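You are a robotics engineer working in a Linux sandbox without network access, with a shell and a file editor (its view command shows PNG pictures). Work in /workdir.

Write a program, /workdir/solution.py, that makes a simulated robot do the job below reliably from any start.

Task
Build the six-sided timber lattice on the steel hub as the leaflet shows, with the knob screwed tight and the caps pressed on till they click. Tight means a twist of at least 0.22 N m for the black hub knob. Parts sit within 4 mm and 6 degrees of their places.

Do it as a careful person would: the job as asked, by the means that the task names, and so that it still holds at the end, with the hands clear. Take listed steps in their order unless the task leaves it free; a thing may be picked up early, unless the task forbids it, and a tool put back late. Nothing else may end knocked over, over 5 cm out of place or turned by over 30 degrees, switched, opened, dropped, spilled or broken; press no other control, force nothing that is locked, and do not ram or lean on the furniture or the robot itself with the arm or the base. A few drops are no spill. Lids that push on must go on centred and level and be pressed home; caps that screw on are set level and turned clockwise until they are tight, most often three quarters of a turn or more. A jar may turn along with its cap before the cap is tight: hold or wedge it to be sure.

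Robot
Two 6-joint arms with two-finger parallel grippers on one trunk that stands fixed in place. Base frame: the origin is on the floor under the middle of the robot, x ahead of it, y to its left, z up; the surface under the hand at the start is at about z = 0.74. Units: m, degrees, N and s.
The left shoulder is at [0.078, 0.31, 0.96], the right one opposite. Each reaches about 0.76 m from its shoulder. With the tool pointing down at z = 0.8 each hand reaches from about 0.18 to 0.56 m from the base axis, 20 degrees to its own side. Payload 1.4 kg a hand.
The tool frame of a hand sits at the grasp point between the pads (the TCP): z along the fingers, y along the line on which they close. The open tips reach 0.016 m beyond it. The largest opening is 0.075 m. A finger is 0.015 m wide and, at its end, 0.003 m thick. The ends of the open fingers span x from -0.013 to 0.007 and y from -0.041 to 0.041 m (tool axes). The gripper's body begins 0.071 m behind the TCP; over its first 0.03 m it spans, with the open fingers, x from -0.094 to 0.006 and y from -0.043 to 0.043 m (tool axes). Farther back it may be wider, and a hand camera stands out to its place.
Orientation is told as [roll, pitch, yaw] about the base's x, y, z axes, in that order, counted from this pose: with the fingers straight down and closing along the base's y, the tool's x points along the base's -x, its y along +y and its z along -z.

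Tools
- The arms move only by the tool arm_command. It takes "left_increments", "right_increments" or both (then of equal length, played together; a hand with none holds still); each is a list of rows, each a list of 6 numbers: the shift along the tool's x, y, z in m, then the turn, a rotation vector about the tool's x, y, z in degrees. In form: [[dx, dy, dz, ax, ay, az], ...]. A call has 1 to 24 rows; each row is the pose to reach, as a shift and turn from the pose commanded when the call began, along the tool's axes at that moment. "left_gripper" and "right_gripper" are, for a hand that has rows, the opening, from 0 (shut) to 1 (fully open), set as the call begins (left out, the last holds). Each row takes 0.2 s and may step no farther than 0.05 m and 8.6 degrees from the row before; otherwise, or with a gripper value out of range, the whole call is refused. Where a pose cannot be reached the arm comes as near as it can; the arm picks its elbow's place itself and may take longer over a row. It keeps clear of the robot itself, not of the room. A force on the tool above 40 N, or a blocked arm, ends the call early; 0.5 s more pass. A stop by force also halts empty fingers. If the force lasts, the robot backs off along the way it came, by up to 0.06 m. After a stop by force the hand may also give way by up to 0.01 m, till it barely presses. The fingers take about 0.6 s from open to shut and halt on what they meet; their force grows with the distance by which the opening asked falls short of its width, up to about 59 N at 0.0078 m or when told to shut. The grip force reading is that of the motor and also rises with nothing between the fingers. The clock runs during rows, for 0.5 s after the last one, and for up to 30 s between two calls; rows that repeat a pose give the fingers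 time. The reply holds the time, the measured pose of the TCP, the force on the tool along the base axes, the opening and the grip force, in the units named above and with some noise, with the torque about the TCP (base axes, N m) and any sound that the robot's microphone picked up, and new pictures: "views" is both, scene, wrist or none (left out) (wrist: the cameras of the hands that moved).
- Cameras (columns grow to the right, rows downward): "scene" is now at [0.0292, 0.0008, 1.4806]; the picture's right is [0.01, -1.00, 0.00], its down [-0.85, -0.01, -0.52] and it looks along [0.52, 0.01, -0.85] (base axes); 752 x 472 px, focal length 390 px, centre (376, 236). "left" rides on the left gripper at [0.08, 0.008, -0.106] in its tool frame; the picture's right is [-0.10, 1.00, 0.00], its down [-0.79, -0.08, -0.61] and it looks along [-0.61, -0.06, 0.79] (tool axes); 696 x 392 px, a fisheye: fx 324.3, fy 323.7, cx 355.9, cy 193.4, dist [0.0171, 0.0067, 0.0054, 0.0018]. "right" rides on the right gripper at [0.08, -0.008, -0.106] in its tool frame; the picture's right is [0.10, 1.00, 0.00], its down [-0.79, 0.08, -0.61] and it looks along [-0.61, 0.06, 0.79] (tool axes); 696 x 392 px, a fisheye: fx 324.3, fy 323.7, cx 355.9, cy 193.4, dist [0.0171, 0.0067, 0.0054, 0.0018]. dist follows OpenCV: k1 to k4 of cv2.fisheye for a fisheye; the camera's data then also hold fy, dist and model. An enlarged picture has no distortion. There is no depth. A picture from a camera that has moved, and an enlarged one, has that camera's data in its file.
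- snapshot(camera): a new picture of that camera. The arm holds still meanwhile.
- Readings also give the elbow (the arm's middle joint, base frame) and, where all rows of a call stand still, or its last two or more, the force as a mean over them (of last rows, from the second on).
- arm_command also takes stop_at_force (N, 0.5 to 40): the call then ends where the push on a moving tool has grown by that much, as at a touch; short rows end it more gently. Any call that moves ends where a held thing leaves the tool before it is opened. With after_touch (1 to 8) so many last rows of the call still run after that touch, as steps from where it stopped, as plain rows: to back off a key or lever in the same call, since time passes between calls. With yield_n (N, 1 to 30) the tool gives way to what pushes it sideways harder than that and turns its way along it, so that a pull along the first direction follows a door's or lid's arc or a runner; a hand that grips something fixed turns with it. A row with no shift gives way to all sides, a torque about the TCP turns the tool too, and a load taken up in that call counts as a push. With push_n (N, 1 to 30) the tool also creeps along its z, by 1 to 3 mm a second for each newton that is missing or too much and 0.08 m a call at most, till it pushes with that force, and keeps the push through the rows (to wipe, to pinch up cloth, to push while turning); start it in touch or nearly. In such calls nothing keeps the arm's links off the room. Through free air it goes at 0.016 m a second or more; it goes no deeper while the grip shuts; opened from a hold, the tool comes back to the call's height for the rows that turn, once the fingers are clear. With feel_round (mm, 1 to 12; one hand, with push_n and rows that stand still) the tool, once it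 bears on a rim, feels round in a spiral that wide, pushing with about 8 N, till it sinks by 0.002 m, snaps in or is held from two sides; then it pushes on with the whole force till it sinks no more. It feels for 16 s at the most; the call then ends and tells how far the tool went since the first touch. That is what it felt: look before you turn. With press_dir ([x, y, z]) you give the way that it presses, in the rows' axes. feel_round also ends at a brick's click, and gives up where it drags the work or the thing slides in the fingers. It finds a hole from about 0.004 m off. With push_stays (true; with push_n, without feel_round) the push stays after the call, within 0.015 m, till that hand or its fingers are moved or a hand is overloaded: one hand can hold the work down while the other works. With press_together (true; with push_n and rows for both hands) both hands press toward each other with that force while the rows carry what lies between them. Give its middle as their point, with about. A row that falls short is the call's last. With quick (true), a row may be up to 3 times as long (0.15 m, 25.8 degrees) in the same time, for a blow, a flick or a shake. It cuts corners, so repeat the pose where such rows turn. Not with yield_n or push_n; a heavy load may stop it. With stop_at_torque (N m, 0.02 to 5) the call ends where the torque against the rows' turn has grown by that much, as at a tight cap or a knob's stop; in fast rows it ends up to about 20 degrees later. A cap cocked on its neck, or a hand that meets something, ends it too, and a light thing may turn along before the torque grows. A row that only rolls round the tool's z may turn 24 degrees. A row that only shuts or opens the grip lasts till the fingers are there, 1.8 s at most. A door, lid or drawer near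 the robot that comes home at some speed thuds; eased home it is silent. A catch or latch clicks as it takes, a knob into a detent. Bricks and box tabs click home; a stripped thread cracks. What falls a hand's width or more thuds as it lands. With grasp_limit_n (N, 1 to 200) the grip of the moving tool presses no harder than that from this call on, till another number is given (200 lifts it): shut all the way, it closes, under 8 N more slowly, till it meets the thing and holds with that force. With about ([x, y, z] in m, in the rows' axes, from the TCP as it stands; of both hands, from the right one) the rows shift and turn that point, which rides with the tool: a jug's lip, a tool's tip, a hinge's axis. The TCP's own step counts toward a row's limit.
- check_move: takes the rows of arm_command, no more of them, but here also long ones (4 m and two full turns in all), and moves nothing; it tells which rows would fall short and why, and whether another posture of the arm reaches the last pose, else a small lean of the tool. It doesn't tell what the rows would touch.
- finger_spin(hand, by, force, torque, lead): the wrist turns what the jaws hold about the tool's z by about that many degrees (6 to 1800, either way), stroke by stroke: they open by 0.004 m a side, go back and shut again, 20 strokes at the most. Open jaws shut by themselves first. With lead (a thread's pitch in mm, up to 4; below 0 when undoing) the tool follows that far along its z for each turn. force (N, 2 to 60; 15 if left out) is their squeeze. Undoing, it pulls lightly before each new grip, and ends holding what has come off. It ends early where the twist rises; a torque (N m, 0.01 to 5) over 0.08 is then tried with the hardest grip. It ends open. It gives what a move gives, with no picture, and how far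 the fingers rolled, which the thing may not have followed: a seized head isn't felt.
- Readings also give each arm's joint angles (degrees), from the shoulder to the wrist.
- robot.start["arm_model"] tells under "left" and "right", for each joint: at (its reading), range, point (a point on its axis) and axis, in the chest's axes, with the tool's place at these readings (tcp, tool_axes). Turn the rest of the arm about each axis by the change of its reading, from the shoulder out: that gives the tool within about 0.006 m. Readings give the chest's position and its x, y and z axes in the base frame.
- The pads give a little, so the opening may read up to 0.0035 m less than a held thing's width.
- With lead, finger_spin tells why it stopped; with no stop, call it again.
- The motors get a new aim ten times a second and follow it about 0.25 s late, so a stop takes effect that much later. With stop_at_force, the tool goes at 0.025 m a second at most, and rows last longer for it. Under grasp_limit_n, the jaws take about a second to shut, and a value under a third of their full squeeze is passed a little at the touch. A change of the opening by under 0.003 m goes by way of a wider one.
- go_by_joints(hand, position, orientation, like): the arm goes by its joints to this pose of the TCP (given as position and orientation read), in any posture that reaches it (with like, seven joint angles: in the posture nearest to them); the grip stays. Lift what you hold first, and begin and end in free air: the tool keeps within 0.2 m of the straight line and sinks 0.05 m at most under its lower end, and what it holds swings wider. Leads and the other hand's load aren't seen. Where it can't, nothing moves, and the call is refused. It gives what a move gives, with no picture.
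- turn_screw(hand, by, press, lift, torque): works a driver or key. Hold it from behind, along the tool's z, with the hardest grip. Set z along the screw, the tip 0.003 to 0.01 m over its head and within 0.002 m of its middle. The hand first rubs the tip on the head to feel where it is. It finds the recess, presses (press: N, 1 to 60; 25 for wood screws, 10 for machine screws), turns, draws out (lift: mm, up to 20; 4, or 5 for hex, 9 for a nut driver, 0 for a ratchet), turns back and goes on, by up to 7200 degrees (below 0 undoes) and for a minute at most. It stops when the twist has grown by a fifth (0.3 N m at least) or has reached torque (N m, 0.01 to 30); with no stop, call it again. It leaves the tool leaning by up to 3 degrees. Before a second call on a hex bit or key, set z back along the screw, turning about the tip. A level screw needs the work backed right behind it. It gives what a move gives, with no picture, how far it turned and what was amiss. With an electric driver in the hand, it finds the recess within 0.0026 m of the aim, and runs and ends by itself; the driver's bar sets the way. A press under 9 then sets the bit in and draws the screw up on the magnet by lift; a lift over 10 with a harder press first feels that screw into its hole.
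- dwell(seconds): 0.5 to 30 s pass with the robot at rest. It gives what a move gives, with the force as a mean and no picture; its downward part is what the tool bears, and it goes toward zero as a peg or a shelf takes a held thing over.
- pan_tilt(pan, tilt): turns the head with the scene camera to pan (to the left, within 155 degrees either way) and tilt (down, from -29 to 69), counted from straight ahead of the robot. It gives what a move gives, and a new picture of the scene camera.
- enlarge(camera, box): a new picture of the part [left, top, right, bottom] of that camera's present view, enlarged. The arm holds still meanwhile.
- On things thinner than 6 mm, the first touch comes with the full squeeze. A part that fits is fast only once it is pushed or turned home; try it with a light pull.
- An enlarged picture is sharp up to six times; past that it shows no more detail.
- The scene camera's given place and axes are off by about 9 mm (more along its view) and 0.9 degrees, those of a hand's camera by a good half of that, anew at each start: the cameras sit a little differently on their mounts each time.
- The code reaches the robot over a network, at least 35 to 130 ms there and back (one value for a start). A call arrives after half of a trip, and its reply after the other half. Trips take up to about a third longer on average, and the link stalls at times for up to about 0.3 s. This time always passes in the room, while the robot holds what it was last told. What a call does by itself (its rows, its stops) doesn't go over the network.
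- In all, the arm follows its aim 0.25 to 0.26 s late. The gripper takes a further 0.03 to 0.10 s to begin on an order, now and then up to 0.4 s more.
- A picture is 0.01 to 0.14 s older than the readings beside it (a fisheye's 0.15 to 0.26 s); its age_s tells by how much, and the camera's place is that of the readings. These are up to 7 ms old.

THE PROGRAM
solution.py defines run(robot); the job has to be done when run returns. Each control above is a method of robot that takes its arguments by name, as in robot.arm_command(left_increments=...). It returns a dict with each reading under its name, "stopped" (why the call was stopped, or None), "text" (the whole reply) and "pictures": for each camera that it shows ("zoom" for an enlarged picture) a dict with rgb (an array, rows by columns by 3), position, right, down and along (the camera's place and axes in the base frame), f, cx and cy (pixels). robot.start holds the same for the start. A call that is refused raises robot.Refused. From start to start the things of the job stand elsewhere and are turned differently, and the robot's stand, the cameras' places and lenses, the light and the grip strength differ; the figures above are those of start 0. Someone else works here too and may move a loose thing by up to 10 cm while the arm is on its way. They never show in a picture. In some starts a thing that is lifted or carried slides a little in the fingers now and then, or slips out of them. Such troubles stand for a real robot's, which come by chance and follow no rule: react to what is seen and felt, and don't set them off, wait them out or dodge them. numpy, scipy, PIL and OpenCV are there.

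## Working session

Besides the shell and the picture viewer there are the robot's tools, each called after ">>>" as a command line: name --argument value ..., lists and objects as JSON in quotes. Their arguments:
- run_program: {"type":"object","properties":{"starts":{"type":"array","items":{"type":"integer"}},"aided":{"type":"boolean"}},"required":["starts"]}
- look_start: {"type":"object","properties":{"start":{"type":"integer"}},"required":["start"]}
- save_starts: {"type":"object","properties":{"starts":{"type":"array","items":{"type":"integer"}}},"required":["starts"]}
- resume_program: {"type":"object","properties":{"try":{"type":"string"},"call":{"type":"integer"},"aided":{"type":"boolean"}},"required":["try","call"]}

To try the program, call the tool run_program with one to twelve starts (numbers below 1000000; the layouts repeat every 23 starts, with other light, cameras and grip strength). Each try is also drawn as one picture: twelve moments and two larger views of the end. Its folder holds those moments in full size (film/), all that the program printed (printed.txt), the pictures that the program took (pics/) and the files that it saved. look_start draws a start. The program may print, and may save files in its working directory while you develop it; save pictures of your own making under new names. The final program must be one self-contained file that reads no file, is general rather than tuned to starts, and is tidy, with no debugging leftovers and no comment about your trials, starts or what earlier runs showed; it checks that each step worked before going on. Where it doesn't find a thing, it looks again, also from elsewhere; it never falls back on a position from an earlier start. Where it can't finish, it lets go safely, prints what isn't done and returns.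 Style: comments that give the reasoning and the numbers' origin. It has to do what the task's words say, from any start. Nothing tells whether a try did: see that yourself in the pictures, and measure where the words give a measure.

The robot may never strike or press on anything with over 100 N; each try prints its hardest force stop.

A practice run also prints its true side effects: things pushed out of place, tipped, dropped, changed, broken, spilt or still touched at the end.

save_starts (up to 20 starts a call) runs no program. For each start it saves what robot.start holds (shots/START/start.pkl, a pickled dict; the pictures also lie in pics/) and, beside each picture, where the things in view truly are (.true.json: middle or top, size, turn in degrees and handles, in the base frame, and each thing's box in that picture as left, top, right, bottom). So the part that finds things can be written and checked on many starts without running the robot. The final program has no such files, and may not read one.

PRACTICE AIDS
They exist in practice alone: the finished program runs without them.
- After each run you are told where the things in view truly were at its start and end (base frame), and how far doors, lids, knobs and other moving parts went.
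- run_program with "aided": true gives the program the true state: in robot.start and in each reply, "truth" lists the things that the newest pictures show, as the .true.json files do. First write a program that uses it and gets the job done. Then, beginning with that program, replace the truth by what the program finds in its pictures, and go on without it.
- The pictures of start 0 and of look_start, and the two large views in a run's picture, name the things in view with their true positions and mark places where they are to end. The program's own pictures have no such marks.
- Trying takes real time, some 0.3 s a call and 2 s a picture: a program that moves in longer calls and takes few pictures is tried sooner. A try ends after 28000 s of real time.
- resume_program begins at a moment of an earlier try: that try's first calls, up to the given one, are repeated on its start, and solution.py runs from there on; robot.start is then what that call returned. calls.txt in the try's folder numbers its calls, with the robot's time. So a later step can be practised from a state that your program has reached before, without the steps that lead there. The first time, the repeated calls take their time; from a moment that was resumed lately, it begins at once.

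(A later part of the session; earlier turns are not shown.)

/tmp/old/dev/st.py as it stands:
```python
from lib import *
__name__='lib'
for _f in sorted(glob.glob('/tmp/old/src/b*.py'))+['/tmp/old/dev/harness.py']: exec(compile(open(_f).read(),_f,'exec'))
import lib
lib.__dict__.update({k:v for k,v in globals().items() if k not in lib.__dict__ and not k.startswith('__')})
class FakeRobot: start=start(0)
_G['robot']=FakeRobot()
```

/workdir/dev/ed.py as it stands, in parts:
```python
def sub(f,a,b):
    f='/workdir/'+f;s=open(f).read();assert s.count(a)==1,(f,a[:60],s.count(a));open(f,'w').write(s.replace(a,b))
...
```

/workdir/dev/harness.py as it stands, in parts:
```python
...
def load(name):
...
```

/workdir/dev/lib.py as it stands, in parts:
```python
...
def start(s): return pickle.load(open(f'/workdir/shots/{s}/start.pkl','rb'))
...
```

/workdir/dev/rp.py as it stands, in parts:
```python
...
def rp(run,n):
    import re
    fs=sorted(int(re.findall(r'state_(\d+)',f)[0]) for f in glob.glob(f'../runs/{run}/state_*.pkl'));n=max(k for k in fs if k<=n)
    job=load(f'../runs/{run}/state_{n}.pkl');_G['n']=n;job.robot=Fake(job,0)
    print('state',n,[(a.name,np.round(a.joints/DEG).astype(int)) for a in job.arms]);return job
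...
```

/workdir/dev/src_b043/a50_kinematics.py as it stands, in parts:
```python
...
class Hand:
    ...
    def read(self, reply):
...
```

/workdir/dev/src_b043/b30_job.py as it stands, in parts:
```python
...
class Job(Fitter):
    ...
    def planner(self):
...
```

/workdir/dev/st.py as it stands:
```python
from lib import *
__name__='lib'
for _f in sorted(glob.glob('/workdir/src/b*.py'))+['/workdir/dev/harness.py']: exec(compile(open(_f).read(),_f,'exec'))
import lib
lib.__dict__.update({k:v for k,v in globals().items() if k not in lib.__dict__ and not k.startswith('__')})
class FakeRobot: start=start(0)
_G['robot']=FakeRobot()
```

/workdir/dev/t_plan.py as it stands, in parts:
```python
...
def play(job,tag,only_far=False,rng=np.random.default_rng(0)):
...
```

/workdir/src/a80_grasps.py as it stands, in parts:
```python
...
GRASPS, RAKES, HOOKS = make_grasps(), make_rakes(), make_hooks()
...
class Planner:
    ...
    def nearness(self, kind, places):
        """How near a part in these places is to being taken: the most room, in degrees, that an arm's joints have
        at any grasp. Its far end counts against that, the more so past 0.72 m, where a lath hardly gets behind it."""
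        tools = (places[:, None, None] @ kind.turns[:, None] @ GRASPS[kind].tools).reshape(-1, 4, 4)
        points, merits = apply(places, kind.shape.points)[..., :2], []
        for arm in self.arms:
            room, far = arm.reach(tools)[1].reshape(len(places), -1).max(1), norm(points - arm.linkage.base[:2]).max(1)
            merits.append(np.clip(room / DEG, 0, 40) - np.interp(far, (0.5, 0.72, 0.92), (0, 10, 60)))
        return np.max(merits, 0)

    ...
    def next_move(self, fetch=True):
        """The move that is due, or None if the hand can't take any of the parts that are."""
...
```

>>> run_program --starts '[138,0,23,46,69,92,115,55,101,41]'

```text
start 138: the program ran to its end; ended at 215 s after 90 calls; force stops 0; side effects: none; picture: runs/044_start138/film.png
truly, at the start (base frame, m): steel hub middle [0.461, -0.095, 0.76], turned -84.0 degrees; dark spoke middle [0.339, 0.239, 0.77], turned -99.0 degrees; dark spoke middle [0.431, 0.28, 0.77], turned -78.0 degrees; dark spoke middle [0.593, 0.428, 0.77], turned 87.0 degrees; dark spoke middle [0.518, 0.06, 0.77], turned 179.0 degrees; dark spoke middle [0.819, 0.215, 0.77], turned -145.0 degrees; dark spoke middle [0.457, 0.43, 0.77], turned -129.0 degrees; pale lath middle [0.427, -0.362, 0.745], turned -74.0 degrees; pale lath middle [0.672, -0.326, 0.745], turned -44.0 degrees; pale lath middle [0.371, -0.559, 0.745], turned 112.0 degrees; pale lath middle [0.575, -0.443, 0.745], turned -168.0 degrees; pale lath middle [0.412, -0.202, 0.745], turned -174.0 degrees; pale lath middle [0.619, -0.131, 0.745], turned 39.0 degrees; orange pin cap middle [0.362, 0.443, 0.748], turned -111.0 degrees; orange pin cap middle [0.366, 0.363, 0.748], turned -169.0 degrees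; orange pin cap middle [0.722, 0.274, 0.748], turned -153.0 degrees
truly, at the end (base frame, m): steel hub middle [0.461, -0.095, 0.76], turned -84.0 degrees; dark spoke middle [0.339, 0.239, 0.77], turned -99.0 degrees; dark spoke middle [0.431, 0.28, 0.77], turned -78.0 degrees; dark spoke middle [0.593, 0.428, 0.77], turned 87.0 degrees; dark spoke middle [0.518, 0.06, 0.77], turned 179.0 degrees; dark spoke middle [0.693, 0.254, 0.77], turned -65.0 degrees; dark spoke middle [0.457, 0.43, 0.77], turned -129.0 degrees; pale lath middle [0.427, -0.362, 0.745], turned -74.0 degrees; pale lath middle [0.672, -0.326, 0.745], turned -44.0 degrees; pale lath middle [0.371, -0.559, 0.745], turned 112.0 degrees; pale lath middle [0.575, -0.443, 0.745], turned -168.0 degrees; pale lath middle [0.37, 0.001, 0.745], turned -112.0 degrees; pale lath middle [0.619, -0.131, 0.745], turned 39.0 degrees; orange pin cap middle [0.362, 0.443, 0.748], turned -111.0 degrees; orange pin cap middle [0.366, 0.363, 0.748], turned -169.0 degrees; orange pin cap middle [0.665, 0.265, 0.748], turned -140.0 degrees
all near after 88
calls 90 t 215.1 cpu 44 MB 727 seated 0 skews [] ["the knob isn't tight", "a spoke of step 2 isn't mounted", "a spoke of step 2 isn't mounted"]

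start 0: the program ran to its end; ended at 213 s after 86 calls; force stops 0; side effects: none; picture: runs/044_start0/film.png
truly, at the start (base frame, m): steel hub middle [0.461, -0.095, 0.76], turned -84.0 degrees; dark spoke middle [0.339, 0.239, 0.77], turned -99.0 degrees; dark spoke middle [0.431, 0.28, 0.77], turned -78.0 degrees; dark spoke middle [0.593, 0.428, 0.77], turned 87.0 degrees; dark spoke middle [0.518, 0.06, 0.77], turned 179.0 degrees; dark spoke middle [0.819, 0.215, 0.77], turned -145.0 degrees; dark spoke middle [0.457, 0.43, 0.77], turned -129.0 degrees; pale lath middle [0.427, -0.362, 0.745], turned -74.0 degrees; pale lath middle [0.672, -0.326, 0.745], turned -44.0 degrees; pale lath middle [0.371, -0.559, 0.745], turned 112.0 degrees; pale lath middle [0.575, -0.443, 0.745], turned -168.0 degrees; pale lath middle [0.412, -0.202, 0.745], turned -174.0 degrees; pale lath middle [0.619, -0.131, 0.745], turned 39.0 degrees; orange pin cap middle [0.362, 0.443, 0.748], turned -111.0 degrees; orange pin cap middle [0.366, 0.363, 0.748], turned -169.0 degrees; orange pin cap middle [0.722, 0.274, 0.748], turned -153.0 degrees
truly, at the end (base frame, m): steel hub middle [0.461, -0.095, 0.76], turned -84.0 degrees; dark spoke middle [0.339, 0.239, 0.77], turned -99.0 degrees; dark spoke middle [0.431, 0.28, 0.77], turned -78.0 degrees; dark spoke middle [0.593, 0.428, 0.77], turned 87.0 degrees; dark spoke middle [0.518, 0.06, 0.77], turned 179.0 degrees; dark spoke middle [0.69, 0.27, 0.77], turned -88.0 degrees; dark spoke middle [0.457, 0.43, 0.77], turned -129.0 degrees; pale lath middle [0.427, -0.362, 0.745], turned -74.0 degrees; pale lath middle [0.672, -0.326, 0.745], turned -44.0 degrees; pale lath middle [0.371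, -0.559, 0.745], turned 112.0 degrees; pale lath middle [0.575, -0.443, 0.745], turned -168.0 degrees; pale lath middle [0.349, -0.023, 0.745], turned -114.0 degrees; pale lath middle [0.619, -0.131, 0.745], turned 39.0 degrees; orange pin cap middle [0.362, 0.443, 0.748], turned -111.0 degrees; orange pin cap middle [0.366, 0.363, 0.748], turned -169.0 degrees; orange pin cap middle [0.669, 0.283, 0.748], turned -141.0 degrees
all near after 85
calls 86 t 212.5 cpu 41 MB 701 seated 0 skews [] ["the knob isn't tight", "a spoke of step 2 isn't mounted", "a spoke of step 2 isn't mounted"]

start 23: the program ran to its end; ended at 212 s after 88 calls; force stops 0; side effects: none; picture: runs/044_start23/film.png
truly, at the start (base frame, m): steel hub middle [0.461, -0.095, 0.76], turned -84.0 degrees; dark spoke middle [0.339, 0.239, 0.77], turned -99.0 degrees; dark spoke middle [0.431, 0.28, 0.77], turned -78.0 degrees; dark spoke middle [0.593, 0.428, 0.77], turned 87.0 degrees; dark spoke middle [0.518, 0.06, 0.77], turned 179.0 degrees; dark spoke middle [0.819, 0.215, 0.77], turned -145.0 degrees; dark spoke middle [0.457, 0.43, 0.77], turned -129.0 degrees; pale lath middle [0.427, -0.362, 0.745], turned -74.0 degrees; pale lath middle [0.672, -0.326, 0.745], turned -44.0 degrees; pale lath middle [0.371, -0.559, 0.745], turned 112.0 degrees; pale lath middle [0.575, -0.443, 0.745], turned -168.0 degrees; pale lath middle [0.412, -0.202, 0.745], turned -174.0 degrees; pale lath middle [0.619, -0.131, 0.745], turned 39.0 degrees; orange pin cap middle [0.362, 0.443, 0.748], turned -111.0 degrees; orange pin cap middle [0.366, 0.363, 0.748], turned -169.0 degrees; orange pin cap middle [0.722, 0.274, 0.748], turned -153.0 degrees
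truly, at the end (base frame, m): steel hub middle [0.461, -0.095, 0.76], turned -84.0 degrees; dark spoke middle [0.339, 0.239, 0.77], turned -99.0 degrees; dark spoke middle [0.431, 0.28, 0.77], turned -78.0 degrees; dark spoke middle [0.593, 0.428, 0.77], turned 87.0 degrees; dark spoke middle [0.518, 0.06, 0.77], turned 179.0 degrees; dark spoke middle [0.693, 0.274, 0.77], turned -112.0 degrees; dark spoke middle [0.457, 0.43, 0.77], turned -129.0 degrees; pale lath middle [0.427, -0.362, 0.745], turned -74.0 degrees; pale lath middle [0.672, -0.326, 0.745], turned -44.0 degrees; pale lath middle [0.371, -0.559, 0.745], turned 112.0 degrees; pale lath middle [0.575, -0.443, 0.745], turned -168.0 degrees; pale lath middle [0.388, 0.085, 0.745], turned -127.0 degrees; pale lath middle [0.619, -0.131, 0.745], turned 39.0 degrees; orange pin cap middle [0.362, 0.443, 0.748], turned -111.0 degrees; orange pin cap middle [0.366, 0.363, 0.748], turned -169.0 degrees; orange pin cap middle [0.678, 0.29, 0.748], turned -150.0 degrees
all near after 87
calls 88 t 212.1 cpu 43 MB 706 seated 0 skews [] ["the knob isn't tight", "a spoke of step 2 isn't mounted", "a spoke of step 2 isn't mounted"]

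start 46: the program ran to its end; ended at 203 s after 87 calls; force stops 0; side effects: none; picture: runs/044_start46/film.png
truly, at the start (base frame, m): steel hub middle [0.461, -0.095, 0.76], turned -84.0 degrees; dark spoke middle [0.339, 0.239, 0.77], turned -99.0 degrees; dark spoke middle [0.431, 0.28, 0.77], turned -78.0 degrees; dark spoke middle [0.593, 0.428, 0.77], turned 87.0 degrees; dark spoke middle [0.518, 0.06, 0.77], turned 179.0 degrees; dark spoke middle [0.819, 0.215, 0.77], turned -145.0 degrees; dark spoke middle [0.457, 0.43, 0.77], turned -129.0 degrees; pale lath middle [0.427, -0.362, 0.745], turned -74.0 degrees; pale lath middle [0.672, -0.326, 0.745], turned -44.0 degrees; pale lath middle [0.371, -0.559, 0.745], turned 112.0 degrees; pale lath middle [0.575, -0.443, 0.745], turned -168.0 degrees; pale lath middle [0.412, -0.202, 0.745], turned -174.0 degrees; pale lath middle [0.619, -0.131, 0.745], turned 39.0 degrees; orange pin cap middle [0.362, 0.443, 0.748], turned -111.0 degrees; orange pin cap middle [0.366, 0.363, 0.748], turned -169.0 degrees; orange pin cap middle [0.722, 0.274, 0.748], turned -153.0 degrees
truly, at the end (base frame, m): steel hub middle [0.461, -0.095, 0.76], turned -84.0 degrees; dark spoke middle [0.339, 0.239, 0.77], turned -99.0 degrees; dark spoke middle [0.431, 0.28, 0.77], turned -78.0 degrees; dark spoke middle [0.593, 0.428, 0.77], turned 87.0 degrees; dark spoke middle [0.518, 0.06, 0.77], turned 179.0 degrees; dark spoke middle [0.692, 0.272, 0.77], turned -112.0 degrees; dark spoke middle [0.457, 0.43, 0.77], turned -129.0 degrees; pale lath middle [0.427, -0.362, 0.745], turned -74.0 degrees; pale lath middle [0.672, -0.326, 0.745], turned -44.0 degrees; pale lath middle [0.371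, -0.559, 0.745], turned 112.0 degrees; pale lath middle [0.575, -0.443, 0.745], turned -168.0 degrees; pale lath middle [0.364, 0.015, 0.745], turned -113.0 degrees; pale lath middle [0.619, -0.131, 0.745], turned 39.0 degrees; orange pin cap middle [0.362, 0.443, 0.748], turned -111.0 degrees; orange pin cap middle [0.366, 0.363, 0.748], turned -169.0 degrees; orange pin cap middle [0.677, 0.29, 0.748], turned -151.0 degrees
all near after 86
calls 87 t 202.8 cpu 41 MB 694 seated 0 skews [] ["the knob isn't tight", "a spoke of step 2 isn't mounted", "a spoke of step 2 isn't mounted"]

start 69: the program ran to its end; ended at 201 s after 86 calls; force stops 0; side effects: none; picture: runs/044_start69/film.png
truly, at the start (base frame, m): steel hub middle [0.461, -0.095, 0.76], turned -84.0 degrees; dark spoke middle [0.339, 0.239, 0.77], turned -99.0 degrees; dark spoke middle [0.431, 0.28, 0.77], turned -78.0 degrees; dark spoke middle [0.593, 0.428, 0.77], turned 87.0 degrees; dark spoke middle [0.518, 0.06, 0.77], turned 179.0 degrees; dark spoke middle [0.819, 0.215, 0.77], turned -145.0 degrees; dark spoke middle [0.457, 0.43, 0.77], turned -129.0 degrees; pale lath middle [0.427, -0.362, 0.745], turned -74.0 degrees; pale lath middle [0.672, -0.326, 0.745], turned -44.0 degrees; pale lath middle [0.371, -0.559, 0.745], turned 112.0 degrees; pale lath middle [0.575, -0.443, 0.745], turned -168.0 degrees; pale lath middle [0.412, -0.202, 0.745], turned -174.0 degrees; pale lath middle [0.619, -0.131, 0.745], turned 39.0 degrees; orange pin cap middle [0.362, 0.443, 0.748], turned -111.0 degrees; orange pin cap middle [0.366, 0.363, 0.748], turned -169.0 degrees; orange pin cap middle [0.722, 0.274, 0.748], turned -153.0 degrees
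truly, at the end (base frame, m): steel hub middle [0.461, -0.095, 0.76], turned -84.0 degrees; dark spoke middle [0.339, 0.239, 0.77], turned -99.0 degrees; dark spoke middle [0.431, 0.28, 0.77], turned -78.0 degrees; dark spoke middle [0.593, 0.428, 0.77], turned 87.0 degrees; dark spoke middle [0.518, 0.06, 0.77], turned 179.0 degrees; dark spoke middle [0.691, 0.273, 0.77], turned -112.0 degrees; dark spoke middle [0.457, 0.43, 0.77], turned -129.0 degrees; pale lath middle [0.427, -0.362, 0.745], turned -74.0 degrees; pale lath middle [0.672, -0.326, 0.745], turned -44.0 degrees; pale lath middle [0.371, -0.559, 0.745], turned 112.0 degrees; pale lath middle [0.575, -0.443, 0.745], turned -168.0 degrees; pale lath middle [0.351, 0.008, 0.745], turned -120.0 degrees; pale lath middle [0.619, -0.131, 0.745], turned 39.0 degrees; orange pin cap middle [0.362, 0.443, 0.748], turned -111.0 degrees; orange pin cap middle [0.366, 0.363, 0.748], turned -169.0 degrees; orange pin cap middle [0.677, 0.292, 0.748], turned -150.0 degrees
all near after 85
calls 86 t 200.5 cpu 42 MB 710 seated 0 skews [] ["the knob isn't tight", "a spoke of step 2 isn't mounted", "a spoke of step 2 isn't mounted"]

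start 92: the program ran to its end; ended at 230 s after 92 calls; force stops 0; side effects: none; picture: runs/044_start92/film.png
truly, at the start (base frame, m): steel hub middle [0.461, -0.095, 0.76], turned -84.0 degrees; dark spoke middle [0.339, 0.239, 0.77], turned -99.0 degrees; dark spoke middle [0.431, 0.28, 0.77], turned -78.0 degrees; dark spoke middle [0.593, 0.428, 0.77], turned 87.0 degrees; dark spoke middle [0.518, 0.06, 0.77], turned 179.0 degrees; dark spoke middle [0.819, 0.215, 0.77], turned -145.0 degrees; dark spoke middle [0.457, 0.43, 0.77], turned -129.0 degrees; pale lath middle [0.427, -0.362, 0.745], turned -74.0 degrees; pale lath middle [0.672, -0.326, 0.745], turned -44.0 degrees; pale lath middle [0.371, -0.559, 0.745], turned 112.0 degrees; pale lath middle [0.575, -0.443, 0.745], turned -168.0 degrees; pale lath middle [0.412, -0.202, 0.745], turned -174.0 degrees; pale lath middle [0.619, -0.131, 0.745], turned 39.0 degrees; orange pin cap middle [0.362, 0.443, 0.748], turned -111.0 degrees; orange pin cap middle [0.366, 0.363, 0.748], turned -169.0 degrees; orange pin cap middle [0.722, 0.274, 0.748], turned -153.0 degrees
truly, at the end (base frame, m): steel hub middle [0.461, -0.095, 0.76], turned -84.0 degrees; dark spoke middle [0.339, 0.239, 0.77], turned -99.0 degrees; dark spoke middle [0.431, 0.28, 0.77], turned -78.0 degrees; dark spoke middle [0.593, 0.428, 0.77], turned 87.0 degrees; dark spoke middle [0.518, 0.06, 0.77], turned 179.0 degrees; dark spoke middle [0.7, 0.271, 0.77], turned -112.0 degrees; dark spoke middle [0.457, 0.43, 0.77], turned -129.0 degrees; pale lath middle [0.427, -0.362, 0.745], turned -74.0 degrees; pale lath middle [0.672, -0.326, 0.745], turned -44.0 degrees; pale lath middle [0.371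, -0.559, 0.745], turned 112.0 degrees; pale lath middle [0.575, -0.443, 0.745], turned -168.0 degrees; pale lath middle [0.375, 0.074, 0.745], turned -129.0 degrees; pale lath middle [0.619, -0.131, 0.745], turned 39.0 degrees; orange pin cap middle [0.362, 0.443, 0.748], turned -111.0 degrees; orange pin cap middle [0.366, 0.363, 0.748], turned -169.0 degrees; orange pin cap middle [0.685, 0.288, 0.748], turned -150.0 degrees
all near after 91
calls 92 t 229.7 cpu 48 MB 720 seated 0 skews [] ["the knob isn't tight", "a spoke of step 2 isn't mounted", "a spoke of step 2 isn't mounted"]

start 115: the program did not end by itself; ended at 65 s after 40 calls; force stops 0; side effects: none; picture: runs/044_start115/film.png
truly, at the start (base frame, m): steel hub middle [0.461, -0.095, 0.76], turned -84.0 degrees; dark spoke middle [0.339, 0.239, 0.77], turned -99.0 degrees; dark spoke middle [0.431, 0.28, 0.77], turned -78.0 degrees; dark spoke middle [0.593, 0.428, 0.77], turned 87.0 degrees; dark spoke middle [0.518, 0.06, 0.77], turned 179.0 degrees; dark spoke middle [0.819, 0.215, 0.77], turned -145.0 degrees; dark spoke middle [0.457, 0.43, 0.77], turned -129.0 degrees; pale lath middle [0.427, -0.362, 0.745], turned -74.0 degrees; pale lath middle [0.672, -0.326, 0.745], turned -44.0 degrees; pale lath middle [0.371, -0.559, 0.745], turned 112.0 degrees; pale lath middle [0.575, -0.443, 0.745], turned -168.0 degrees; pale lath middle [0.412, -0.202, 0.745], turned -174.0 degrees; pale lath middle [0.619, -0.131, 0.745], turned 39.0 degrees; orange pin cap middle [0.362, 0.443, 0.748], turned -111.0 degrees; orange pin cap middle [0.366, 0.363, 0.748], turned -169.0 degrees; orange pin cap middle [0.722, 0.274, 0.748], turned -153.0 degrees
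truly, at the end (base frame, m): steel hub middle [0.461, -0.095, 0.76], turned -84.0 degrees; dark spoke middle [0.339, 0.239, 0.77], turned -99.0 degrees; dark spoke middle [0.431, 0.28, 0.77], turned -78.0 degrees; dark spoke middle [0.593, 0.428, 0.77], turned 87.0 degrees; dark spoke middle [0.518, 0.06, 0.77], turned 179.0 degrees; dark spoke middle [0.819, 0.215, 0.77], turned -145.0 degrees; dark spoke middle [0.457, 0.43, 0.77], turned -129.0 degrees; pale lath middle [0.427, -0.362, 0.745], turned -74.0 degrees; pale lath middle [0.672, -0.326, 0.745], turned -44.0 degrees; pale lath middle [0.371, -0.559, 0.745], turned 112.0 degrees; pale lath middle [0.575, -0.443, 0.745], turned -168.0 degrees; pale lath middle [0.412, -0.202, 0.745], turned -174.0 degrees; pale lath middle [0.619, -0.131, 0.745], turned 39.0 degrees; orange pin cap middle [0.362, 0.443, 0.748], turned -111.0 degrees; orange pin cap middle [0.366, 0.363, 0.748], turned -169.0 degrees; orange pin cap middle [0.722, 0.274, 0.748], turned -153.0 degrees

start 55: the program ran to its end; ended at 246 s after 105 calls; force stops 0; side effects: none; picture: runs/044_start55/film.png
truly, at the start (base frame, m): steel hub middle [0.446, -0.272, 0.76], turned -99.0 degrees; dark spoke middle [0.285, 0.202, 0.77], turned 101.0 degrees; dark spoke middle [0.517, -0.13, 0.77], turned -165.0 degrees; dark spoke middle [0.428, 0.114, 0.77], turned 99.0 degrees; dark spoke middle [0.519, 0.271, 0.77], turned -127.0 degrees; dark spoke middle [0.756, 0.307, 0.77], turned -62.0 degrees; dark spoke middle [0.574, -0.001, 0.77], turned 36.0 degrees; pale lath middle [0.548, -0.459, 0.745], turned -85.0 degrees; pale lath middle [0.628, -0.419, 0.745], turned 91.0 degrees; pale lath middle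 [0.328, -0.156, 0.745], turned -104.0 degrees; pale lath middle [0.482, -0.488, 0.745], turned -91.0 degrees; pale lath middle [0.381, -0.438, 0.745], turned 108.0 degrees; pale lath middle [0.625, -0.214, 0.745], turned -96.0 degrees; orange pin cap middle [0.529, 0.08, 0.748], turned -94.0 degrees; orange pin cap middle [0.324, 0.0, 0.748], turned 150.0 degrees; orange pin cap middle [0.435, 0.241, 0.748], turned -1.0 degrees
truly, at the end (base frame, m): steel hub middle [0.446, -0.272, 0.76], turned -99.0 degrees; dark spoke middle [0.285, 0.202, 0.77], turned 101.0 degrees; dark spoke middle [0.517, -0.13, 0.77], turned -165.0 degrees; dark spoke middle [0.428, 0.114, 0.77], turned 99.0 degrees; dark spoke middle [0.517, 0.27, 0.77], turned -128.0 degrees; dark spoke middle [0.652, 0.28, 0.77], turned -85.0 degrees; dark spoke middle [0.574, -0.001, 0.77], turned 36.0 degrees; pale lath middle [0.548, -0.459, 0.745], turned -85.0 degrees; pale lath middle [0.592, -0.406, 0.745], turned 89.0 degrees; pale lath middle [0.334, -0.157, 0.745], turned -104.0 degrees; pale lath middle [0.482, -0.488, 0.745], turned -91.0 degrees; pale lath middle [0.381, -0.438, 0.745], turned 108.0 degrees; pale lath middle [0.606, -0.233, 0.745], turned -111.0 degrees; orange pin cap middle [0.529, 0.08, 0.748], turned -94.0 degrees; orange pin cap middle [0.324, 0.0, 0.748], turned 150.0 degrees; orange pin cap middle [0.435, 0.241, 0.748], turned -1.0 degrees
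Setback: there is no room beside a lath.
all near after 105
calls 105 t 245.4 cpu 36 MB 738 seated 0 skews [] ["the knob isn't tight", "a spoke of step 2 isn't mounted", "a spoke of step 2 isn't mounted"]

start 101: the program ran to its end; ended at 235 s after 97 calls; force stops 0; side effects: none; picture: runs/044_start101/film.png
truly, at the start (base frame, m): steel hub middle [0.446, -0.272, 0.76], turned -99.0 degrees; dark spoke middle [0.285, 0.202, 0.77], turned 101.0 degrees; dark spoke middle [0.517, -0.13, 0.77], turned -165.0 degrees; dark spoke middle [0.428, 0.114, 0.77], turned 99.0 degrees; dark spoke middle [0.519, 0.271, 0.77], turned -127.0 degrees; dark spoke middle [0.756, 0.307, 0.77], turned -62.0 degrees; dark spoke middle [0.574, -0.001, 0.77], turned 36.0 degrees; pale lath middle [0.548, -0.459, 0.745], turned -85.0 degrees; pale lath middle [0.628, -0.419, 0.745], turned 91.0 degrees; pale lath middle [0.328, -0.156, 0.745], turned -104.0 degrees; pale lath middle [0.482, -0.488, 0.745], turned -91.0 degrees; pale lath middle [0.381, -0.438, 0.745], turned 108.0 degrees; pale lath middle [0.625, -0.214, 0.745], turned -96.0 degrees; orange pin cap middle [0.529, 0.08, 0.748], turned -94.0 degrees; orange pin cap middle [0.324, 0.0, 0.748], turned 150.0 degrees; orange pin cap middle [0.435, 0.241, 0.748], turned -1.0 degrees
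truly, at the end (base frame, m): steel hub middle [0.446, -0.272, 0.76], turned -99.0 degrees; dark spoke middle [0.285, 0.202, 0.77], turned 101.0 degrees; dark spoke middle [0.517, -0.13, 0.77], turned -165.0 degrees; dark spoke middle [0.428, 0.114, 0.77], turned 99.0 degrees; dark spoke middle [0.519, 0.271, 0.77], turned -127.0 degrees; dark spoke middle [0.654, 0.278, 0.77], turned -75.0 degrees; dark spoke middle [0.574, -0.001, 0.77], turned 36.0 degrees; pale lath middle [0.548, -0.459, 0.745], turned -85.0 degrees; pale lath middle [0.61, -0.417, 0.745], turned 104.0 degrees; pale lath middle [0.346, 0.238, 0.745], turned -82.0 degrees; pale lath middle [0.482, -0.488, 0.745], turned -91.0 degrees; pale lath middle [0.381, -0.438, 0.745], turned 108.0 degrees; pale lath middle [0.608, -0.217, 0.745], turned -107.0 degrees; orange pin cap middle [0.529, 0.08, 0.748], turned -94.0 degrees; orange pin cap middle [0.324, 0.0, 0.748], turned 150.0 degrees; orange pin cap middle [0.435, 0.241, 0.748], turned -1.0 degrees
all near after 97
calls 97 t 235.0 cpu 43 MB 748 seated 0 skews [] ["the knob isn't tight", "a spoke of step 2 isn't mounted", "a spoke of step 2 isn't mounted"]

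start 41: the program ran to its end; ended at 309 s after 128 calls; force stops 0; side effects: none; picture: runs/044_start41/film.png
truly, at the start (base frame, m): steel hub middle [0.608, -0.14, 0.76], turned -74.0 degrees; dark spoke middle [0.434, 0.169, 0.77], turned -2.0 degrees; dark spoke middle [0.701, 0.26, 0.77], turned -111.0 degrees; dark spoke middle [0.489, 0.526, 0.77], turned 128.0 degrees; dark spoke middle [0.355, 0.384, 0.77], turned 77.0 degrees; dark spoke middle [0.53, 0.24, 0.77], turned -10.0 degrees; dark spoke middle [0.713, 0.5, 0.77], turned 123.0 degrees; pale lath middle [0.424, -0.216, 0.745], turned -86.0 degrees; pale lath middle [0.394, -0.358, 0.745], turned 177.0 degrees; pale lath middle [0.402, 0.087, 0.745], turned 12.0 degrees; pale lath middle [0.439, -0.03, 0.745], turned 149.0 degrees; pale lath middle [0.579, -0.348, 0.745], turned 138.0 degrees; pale lath middle [0.637, 0.016, 0.745], turned 140.0 degrees; orange pin cap middle [0.418, 0.346, 0.748], turned 107.0 degrees; orange pin cap middle [0.397, 0.258, 0.748], turned -59.0 degrees; orange pin cap middle [0.629, 0.51, 0.748], turned 91.0 degrees
truly, at the end (base frame, m): steel hub middle [0.422, 0.041, 0.76], turned -40.0 degrees; dark spoke middle [0.434, 0.169, 0.77], turned -2.0 degrees; dark spoke middle [0.701, 0.26, 0.77], turned -111.0 degrees; dark spoke middle [0.489, 0.526, 0.77], turned 128.0 degrees; dark spoke middle [0.355, 0.384, 0.77], turned 77.0 degrees; dark spoke middle [0.53, 0.24, 0.77], turned -10.0 degrees; dark spoke middle [0.713, 0.5, 0.77], turned 123.0 degrees; pale lath middle [0.423, -0.244, 0.745], turned 118.0 degrees; pale lath middle [0.394, -0.358, 0.745], turned 177.0 degrees; pale lath middle [0.346, -0.235, 0.745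], turned -65.0 degrees; pale lath middle [0.417, -0.426, 0.745], turned 171.0 degrees; pale lath middle [0.579, -0.348, 0.745], turned 138.0 degrees; pale lath middle [0.591, 0.41, 0.745], turned -177.0 degrees; orange pin cap middle [0.418, 0.346, 0.748], turned 107.0 degrees; orange pin cap middle [0.397, 0.258, 0.748], turned -59.0 degrees; orange pin cap middle [0.629, 0.51, 0.748], turned 91.0 degrees
all near after 128
calls 128 t 308.3 cpu 38 MB 262 seated 0 skews [] ["the knob isn't tight", "a spoke of step 2 isn't mounted", "a spoke of step 2 isn't mounted"]
```

```bash
cd /workdir; cat runs/044_start115/printed.txt | tail -5; tail -3 runs/044_start115/log.txt | cut -c1-200; ls runs/044_start115; grep -o "MB [0-9]*" runs/03[3-6]_*/printed.txt runs/042*/printed.txt | awk '$2>300' | tr '\n' ' '; free -m; ulimit -a | grep -i -E "mem|cpu"; cat /sys/fs/cgroup/memory.max /sys/fs/cgroup/memory.events 2>/dev/null; dmesg 2>/dev/null | tail -3; cd dev; cat > /tmp/t7.py <<'E'
exec(open('rp.py').read())
import tracemalloc,resource
job=rp('044_start115',40);job.move=None
peaks={}
def watch(o,name):
    f=getattr(o,name) if o else globals()[name]
    def g(*a,**k):
        b=tracemalloc.get_traced_memory()[0];tracemalloc.reset_peak();r=f(*a,**k);peaks[name]=max(peaks.get(name,0),(tracemalloc.get_traced_memory()[1]-b)>>20);return r
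    setattr(o or lib,name,g)
import lib
for o,n in ((Planner,'nearness'),(Room,'load_gaps'),(Room,'hand_gaps'),(Planner,'on_bench'),(None,'shoved')): watch(o,n)
tracemalloc.start();t=time.time();m=job.planner().next_move();print(m.action,time.time()-t,peaks,resource.getrusage(0).ru_maxrss//1024)
E
PYTHONPATH=$PYTHONPATH:. OMP_NUM_THREADS=1 python3 /tmp/t7.py
```

```text
[40] ROUND step 2 missing [] hub [460.6 -89.7  36.5] skews []
calls.txt
film
film.png
log.txt
pics
printed.txt
solution.py
state_40.pkl
runs/033_start46/printed.txt:MB 483 runs/033_start55/printed.txt:MB 541 runs/034_start69/printed.txt:MB 487 runs/034_start71/printed.txt:MB 546 runs/034_start78/printed.txt:MB 545 runs/035_start101/printed.txt:MB 551 runs/035_start92/printed.txt:MB 499 runs/036_start124/printed.txt:MB 714 runs/036_start92/printed.txt:MB 676 runs/042_start37/printed.txt:MB 337                total        used        free      shared  buff/cache   available
Mem:            3984         354        3513          13         340        3630
Swap:              0           0           0
max locked memory           (kbytes, -l) 8192
max memory size             (kbytes, -m) unlimited
cpu time                   (seconds, -t) unlimited
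virtual memory              (kbytes, -v) unlimited
state 40 [('left', array([-74,  12,  87,  82,  90, -15])), ('right', array([-75,  12,  86,  82,  94, -15]))]
carry 10.020615577697754 {'hand_gaps': 10, 'load_gaps': 33, 'nearness': 520, 'shoved': 4, 'on_bench': 29} 653
```

```bash
cd /workdir; cat > /tmp/e.py <<'E'
from ed import *
sub('src/a80_grasps.py','''        tools = (places[:, None, None] @ kind.turns[:, None] @ GRASPS[kind].tools).reshape(-1, 4, 4)
        points, merits''','''        if len(places) > 100:   # all at once, their grasps would fill half a gigabyte
            return np.concatenate([self.nearness(kind, half) for half in np.array_split(places, 2)])
        tools = (places[:, None, None] @ kind.turns[:, None] @ GRASPS[kind].tools).reshape(-1, 4, 4)
        points, merits''')
E
PYTHONPATH=$PYTHONPATH:dev python3 /tmp/e.py; for s in 55 101 41; do grep -E "MOVE|SETBACK|identify.*(knob|False)" runs/044_start$s/log.txt | awk -F'[][]' '$2>=40' | cut -c1-200; echo; done; cd dev; export PYTHONPATH=$PYTHONPATH:. OMP_NUM_THREADS=1; python3 /tmp/t7.py
cat > /tmp/t8.py <<'E'
import sys;S=sys.argv[1:];sys.argv=['x','none']
exec(open('t_plan.py').read())
for s in S:
    n=max(int(f.split('_')[-1][:-4]) for f in glob.glob(f'../runs/044_start{s}/state_*.pkl'));job=load(f'../runs/044_start{s}/state_{n}.pkl');job.site=job.planner().site;play(job,s)
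E
(python3 /tmp/t8.py 138 0 23 55 > /tmp/o0 2>&1 & python3 /tmp/t8.py 46 92 101 41 > /tmp/o1 2>&1; wait); cat /tmp/o0 /tmp/o1 | cut -c1-300
```

```text
[40] MOVE sweep lath 8 left to [ 330.6 -157.2] push spoke [760.2 302.8] -> [664.6 278.3] from [ 330.6 -157.2  740.0] lean 0 tilt 22 at [79.1  0.0 18.8] w 24 cost 3.7 t 65.0
[66] MOVE rake lath 10 right to [ 589.4 -413.9] from [ 628.5 -422.3  740.0] lean 0 tilt 36 at [ 60.0 -19.5  18.8] w 0 cost 2.5 t 149.0
[69] SETBACK there is no room beside a lath
[75] MOVE rake lath 10 right to [ 606.9 -421.7] from [ 672.8 -398.3  740.0] lean 0 tilt 46 at [ 30.0 -18.1  17.8] w 0 cost 3.0 t 170.7
[85] MOVE rake lath 10 right to [ 584.7 -393.2] from [ 614.9 -419.3  740.0] lean 0 tilt 36 at [ -0.0 -19.5  18.8] w 0 cost 6.4 t 195.8
[94] MOVE rake lath 12 right to [ 570.5 -257.9] from [ 626.3 -215.7  740.0] lean 0 tilt 36 at [-60.0 -19.5  18.8] w 0 cost 2.1 t 218.6

[53] MOVE sweep lath 8 left to [342.8 233.8] push spoke [754.7 300.5] -> [654.0 275.0] from [342.8 233.8 740.0] lean 0 tilt 12 at [-62.3   0.0  18.5] w 24 cost -7.6 t 108.8
[76] MOVE rake lath 10 right to [ 582.3 -415.2] from [ 621.3 -423.8  740.0] lean 0 tilt 36 at [ 60.0 -19.5  18.8] w 0 cost 2.5 t 185.4
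[86] MOVE rake lath 11 right to [ 579.9 -224.8] from [ 619.5 -219.1  740.0] lean 0 tilt 36 at [-60.0 -19.5  18.8] w 0 cost 2.9 t 209.3

[40] MOVE carry lath 8 right to [ 417.6 -426.6] from [445.8 -32.9 740.0] lean 0 tilt 0 at [ 0.0  0.0 17.5] w 24 cost 5.1 t 64.3
[52] MOVE carry lath 9 left to [597.3 406.8] from [643.2  11.8 740.0] lean 0 tilt 46 at [ 7.9 -0.0 17.3] w 24 cost 8.0 t 96.6
[66] MOVE carry lath 11 right to [ 351.8 -237.8] from [409.4  85.1 740.0] lean 0 tilt 12 at [-17.3   0.0  18.5] w 24 cost 4.4 t 142.2
[79] MOVE carry lath 13 right to [ 428.0 -246.0] from [ 429.5 -217.8  740.0] lean 0 tilt 0 at [ 0.0  0.0 17.5] w 24 cost 3.9 t 180.9
[91] MOVE carry hub 0 right to [428.1  40.0] from [ 611.8 -142.8  740.0] lean 0 tilt 36 at [-5.6  3.2 42.2] w 8 cost 1.4 t 214.9
[103] MOVE sweep lath 8 right to [ 417.6 -426.0] push knob [ 739.1 -142.1] -> [ 704.5 -144.7] from [ 417.6 -426.0  740.0] lean 0 tilt 0 at [-60.0   0.0  17.5] w 24 cost 7.0 t 243.3
[128]   identify scene knob True [ 703.6 -136.4  740.0] [ 700.0 -134.6  740.0    0.0    0.0   51.1]

state 40 [('left', array([-74,  12,  87,  82,  90, -15])), ('right', array([-75,  12,  86,  82,  94, -15]))]
carry 9.82931113243103 {'hand_gaps': 10, 'load_gaps': 33, 'nearness': 32, 'shoved': 4, 'on_bench': 29} 147
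138 [42  2] 28 t0+14/2 sL>11/54 cL>3/46 cL>3/36 sR>5/36 lR>5 hR>0 sL1 sL1 sL0 sR1 sR1 sL9/36 kR>4 kR1 lR0 lR1 lR2/36 lR0 lR0 lR>11/46 lL2/36 cL1 cL1 cL1 cL2 cL2 cL>7/46 cR2
0 [42  2] 27 t0+14/2 sL>5/36 lR>4 hR>0 sL1 sL1 sL0 sR1 sL>6/36 sL1 sL>8/46 sL1 kR>3 kR1 lR0 lR1 lR2/36 lR0 lR0 lR>7/46 lL0 cL1 cL1 cL1 cL3/36 cL3/36 cL>6/46 cR2
23 [42  2] 27 t0+14/2 sL>5/36 lR>5 hR>0 sL1 sL1 sL1 sR1 sL>6/36 sL1 sL>8/46 sL1 kR>3 kR1 lR0 lR1 lR2/36 lR0 lR0 lR>6/46 lL0 cL1 cL1 cL1 cL3/36 cL3/36 cL>6/46 cR2
55 [37 -6] 26 t0+16/2 lR>2 cL>1 cR>1 hR>0 sR0 sL1 sR1/36 sL0 sR1 sL>8/36 sL1 kR>1 kR0 lR0 lR1 lR2/36 lR0 lR0 lR>14/46 lR1 cL1 cL1 cR1 cL2 cR2 cL2
46 [43  2] 26 t0+13/2 sR>5/36 lR>3 hR>0 sL1 sL1 sL0 sR1 sL>6/36 sL1 sL>8/46 sL1 kR>3 kR1 lR0 lR2/36 lR3/36 lR0 lR1 lL2/36 cL1 cL1 cL1 cL3/36 cL3/36 cL>6/46 cR2
92 [42  2] 29 t0+15/2 sL>15/46 cL>4/36 cL>3/36 sR>5/36 lR>6 hR>0 sL1 sL1 sL0 sR0 sR1 sL>6/36 sL1 kR>3 kR1 lR0 lR1 lR2/36 lR0 lR0 lR>12/46 lL2/36 cL1 cL1 cL1 cL2 cL2 cL>6/46 cR2
101 [37 -6] 24 t0+15/2 cR>1 cR>1 hR>0 sR0 sL0 sR1/36 sL0 sR1 sL>9/46 sL1 kR>1 kR0 lL0 lR1 lR3/36 lR0 lR0 lR3/36 cL1 cL1 cR1 cR2 cL2 cL2
41 [43  4] 22 t0+10/2 sL0 sL1 sL1 sL1 sL>8/46 sL0 sL>9/54 sL1 kR>14/46 kR1 lR1 lR1 lR2/36 lR0 lR0 lL1 cL1 cL1 cL1 cL2 cL2 cL3/36
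```

```bash
cd /workdir; cat src/a*.py src/b*.py > solution.py; python3 dev/names.py solution.py; awk 'length>135' solution.py; python3 -c "import runpy;runpy.run_path('solution.py')"; grep -n -i -E "\b(trial|tries|earlier run|practice|layout|debug|todo|start [0-9])" solution.py | cut -c1-150; grep -n -E "open\(|pickle|imwrite|print\(" solution.py | cut -c1-140; cat src/a00_head.py; rm -rf dev/src_b045; cp -r src dev/src_b045
```

```text
attrs? ['Refused', 'accumulate', 'as_matrix', 'as_rotvec', 'default_rng', 'equations', 'from_euler', 'from_matrix', 'from_rotvec', 'suppress']
unused? ['carry', 'mount', 'run', 'screw']
783:        tries = mean + RANDOM.standard_normal((min(400 * size, 3000), size)) @ root.T
784:        best = tries[np.argsort(0.004 * np.square(tries).sum(1) - score(tries, level))[:15 + 3 * size]]
868:        def score(tries, reach):
869:            total = np.zeros(len(tries))
872:                pixels = outline.pixel[rim] + (tries @ flow).reshape(len(tries), -1, 2)
888:        def score(tries, blur):
889:            columns = np.clip(np.rint(tries @ across.T).astype(int) + reach + 1, 0, 2 * reach + 2)
916:    def trial(self, things, slack=SLACK):
937:        x, P, good = self.trial(things)
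1004:            x, P, good = self.trial([part], slack)
1042:            tries = best + RANDOM.standard_normal((400, 3)) * steps
1043:            found.append(flat(*tries[np.argsort(-score(tries))[:20]].mean(0), height))
2096:    def settle(self, tool, tolerance, tries):
2097:        for _ in range(tries):
2832:                print(f"Setback: {setback}.")
2867:    print("Not done: " + "; ".join(job.faults()) + "." if job.faults() else "The lattice is built.")
"""Builds the six-sided timber lattice on the steel hub, in the leaflet's order: six spokes on the
hub's pegs, the knob screwed tight, three lower and three upper laths on the pins, six caps.

The parts are found by fitting their outlines to the pictures. One Kalman filter holds their places
together with the errors of the cameras and of the arms' readings, so each picture improves them
all. A planner picks the next move from what is known then; each move is checked by the fingers'
opening, by a picture or by a sound, and after a setback the robot looks round and plans anew.

Units are metres, radians and newtons. A pose is a 4 x 4 matrix, in the base frame unless told otherwise.
"""
import contextlib
import copy
import itertools

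import cv2
import numpy as np
from scipy import ndimage
from scipy.optimize import linear_sum_assignment
from scipy.spatial import ConvexHull
from scipy.spatial.transform import Rotation
```

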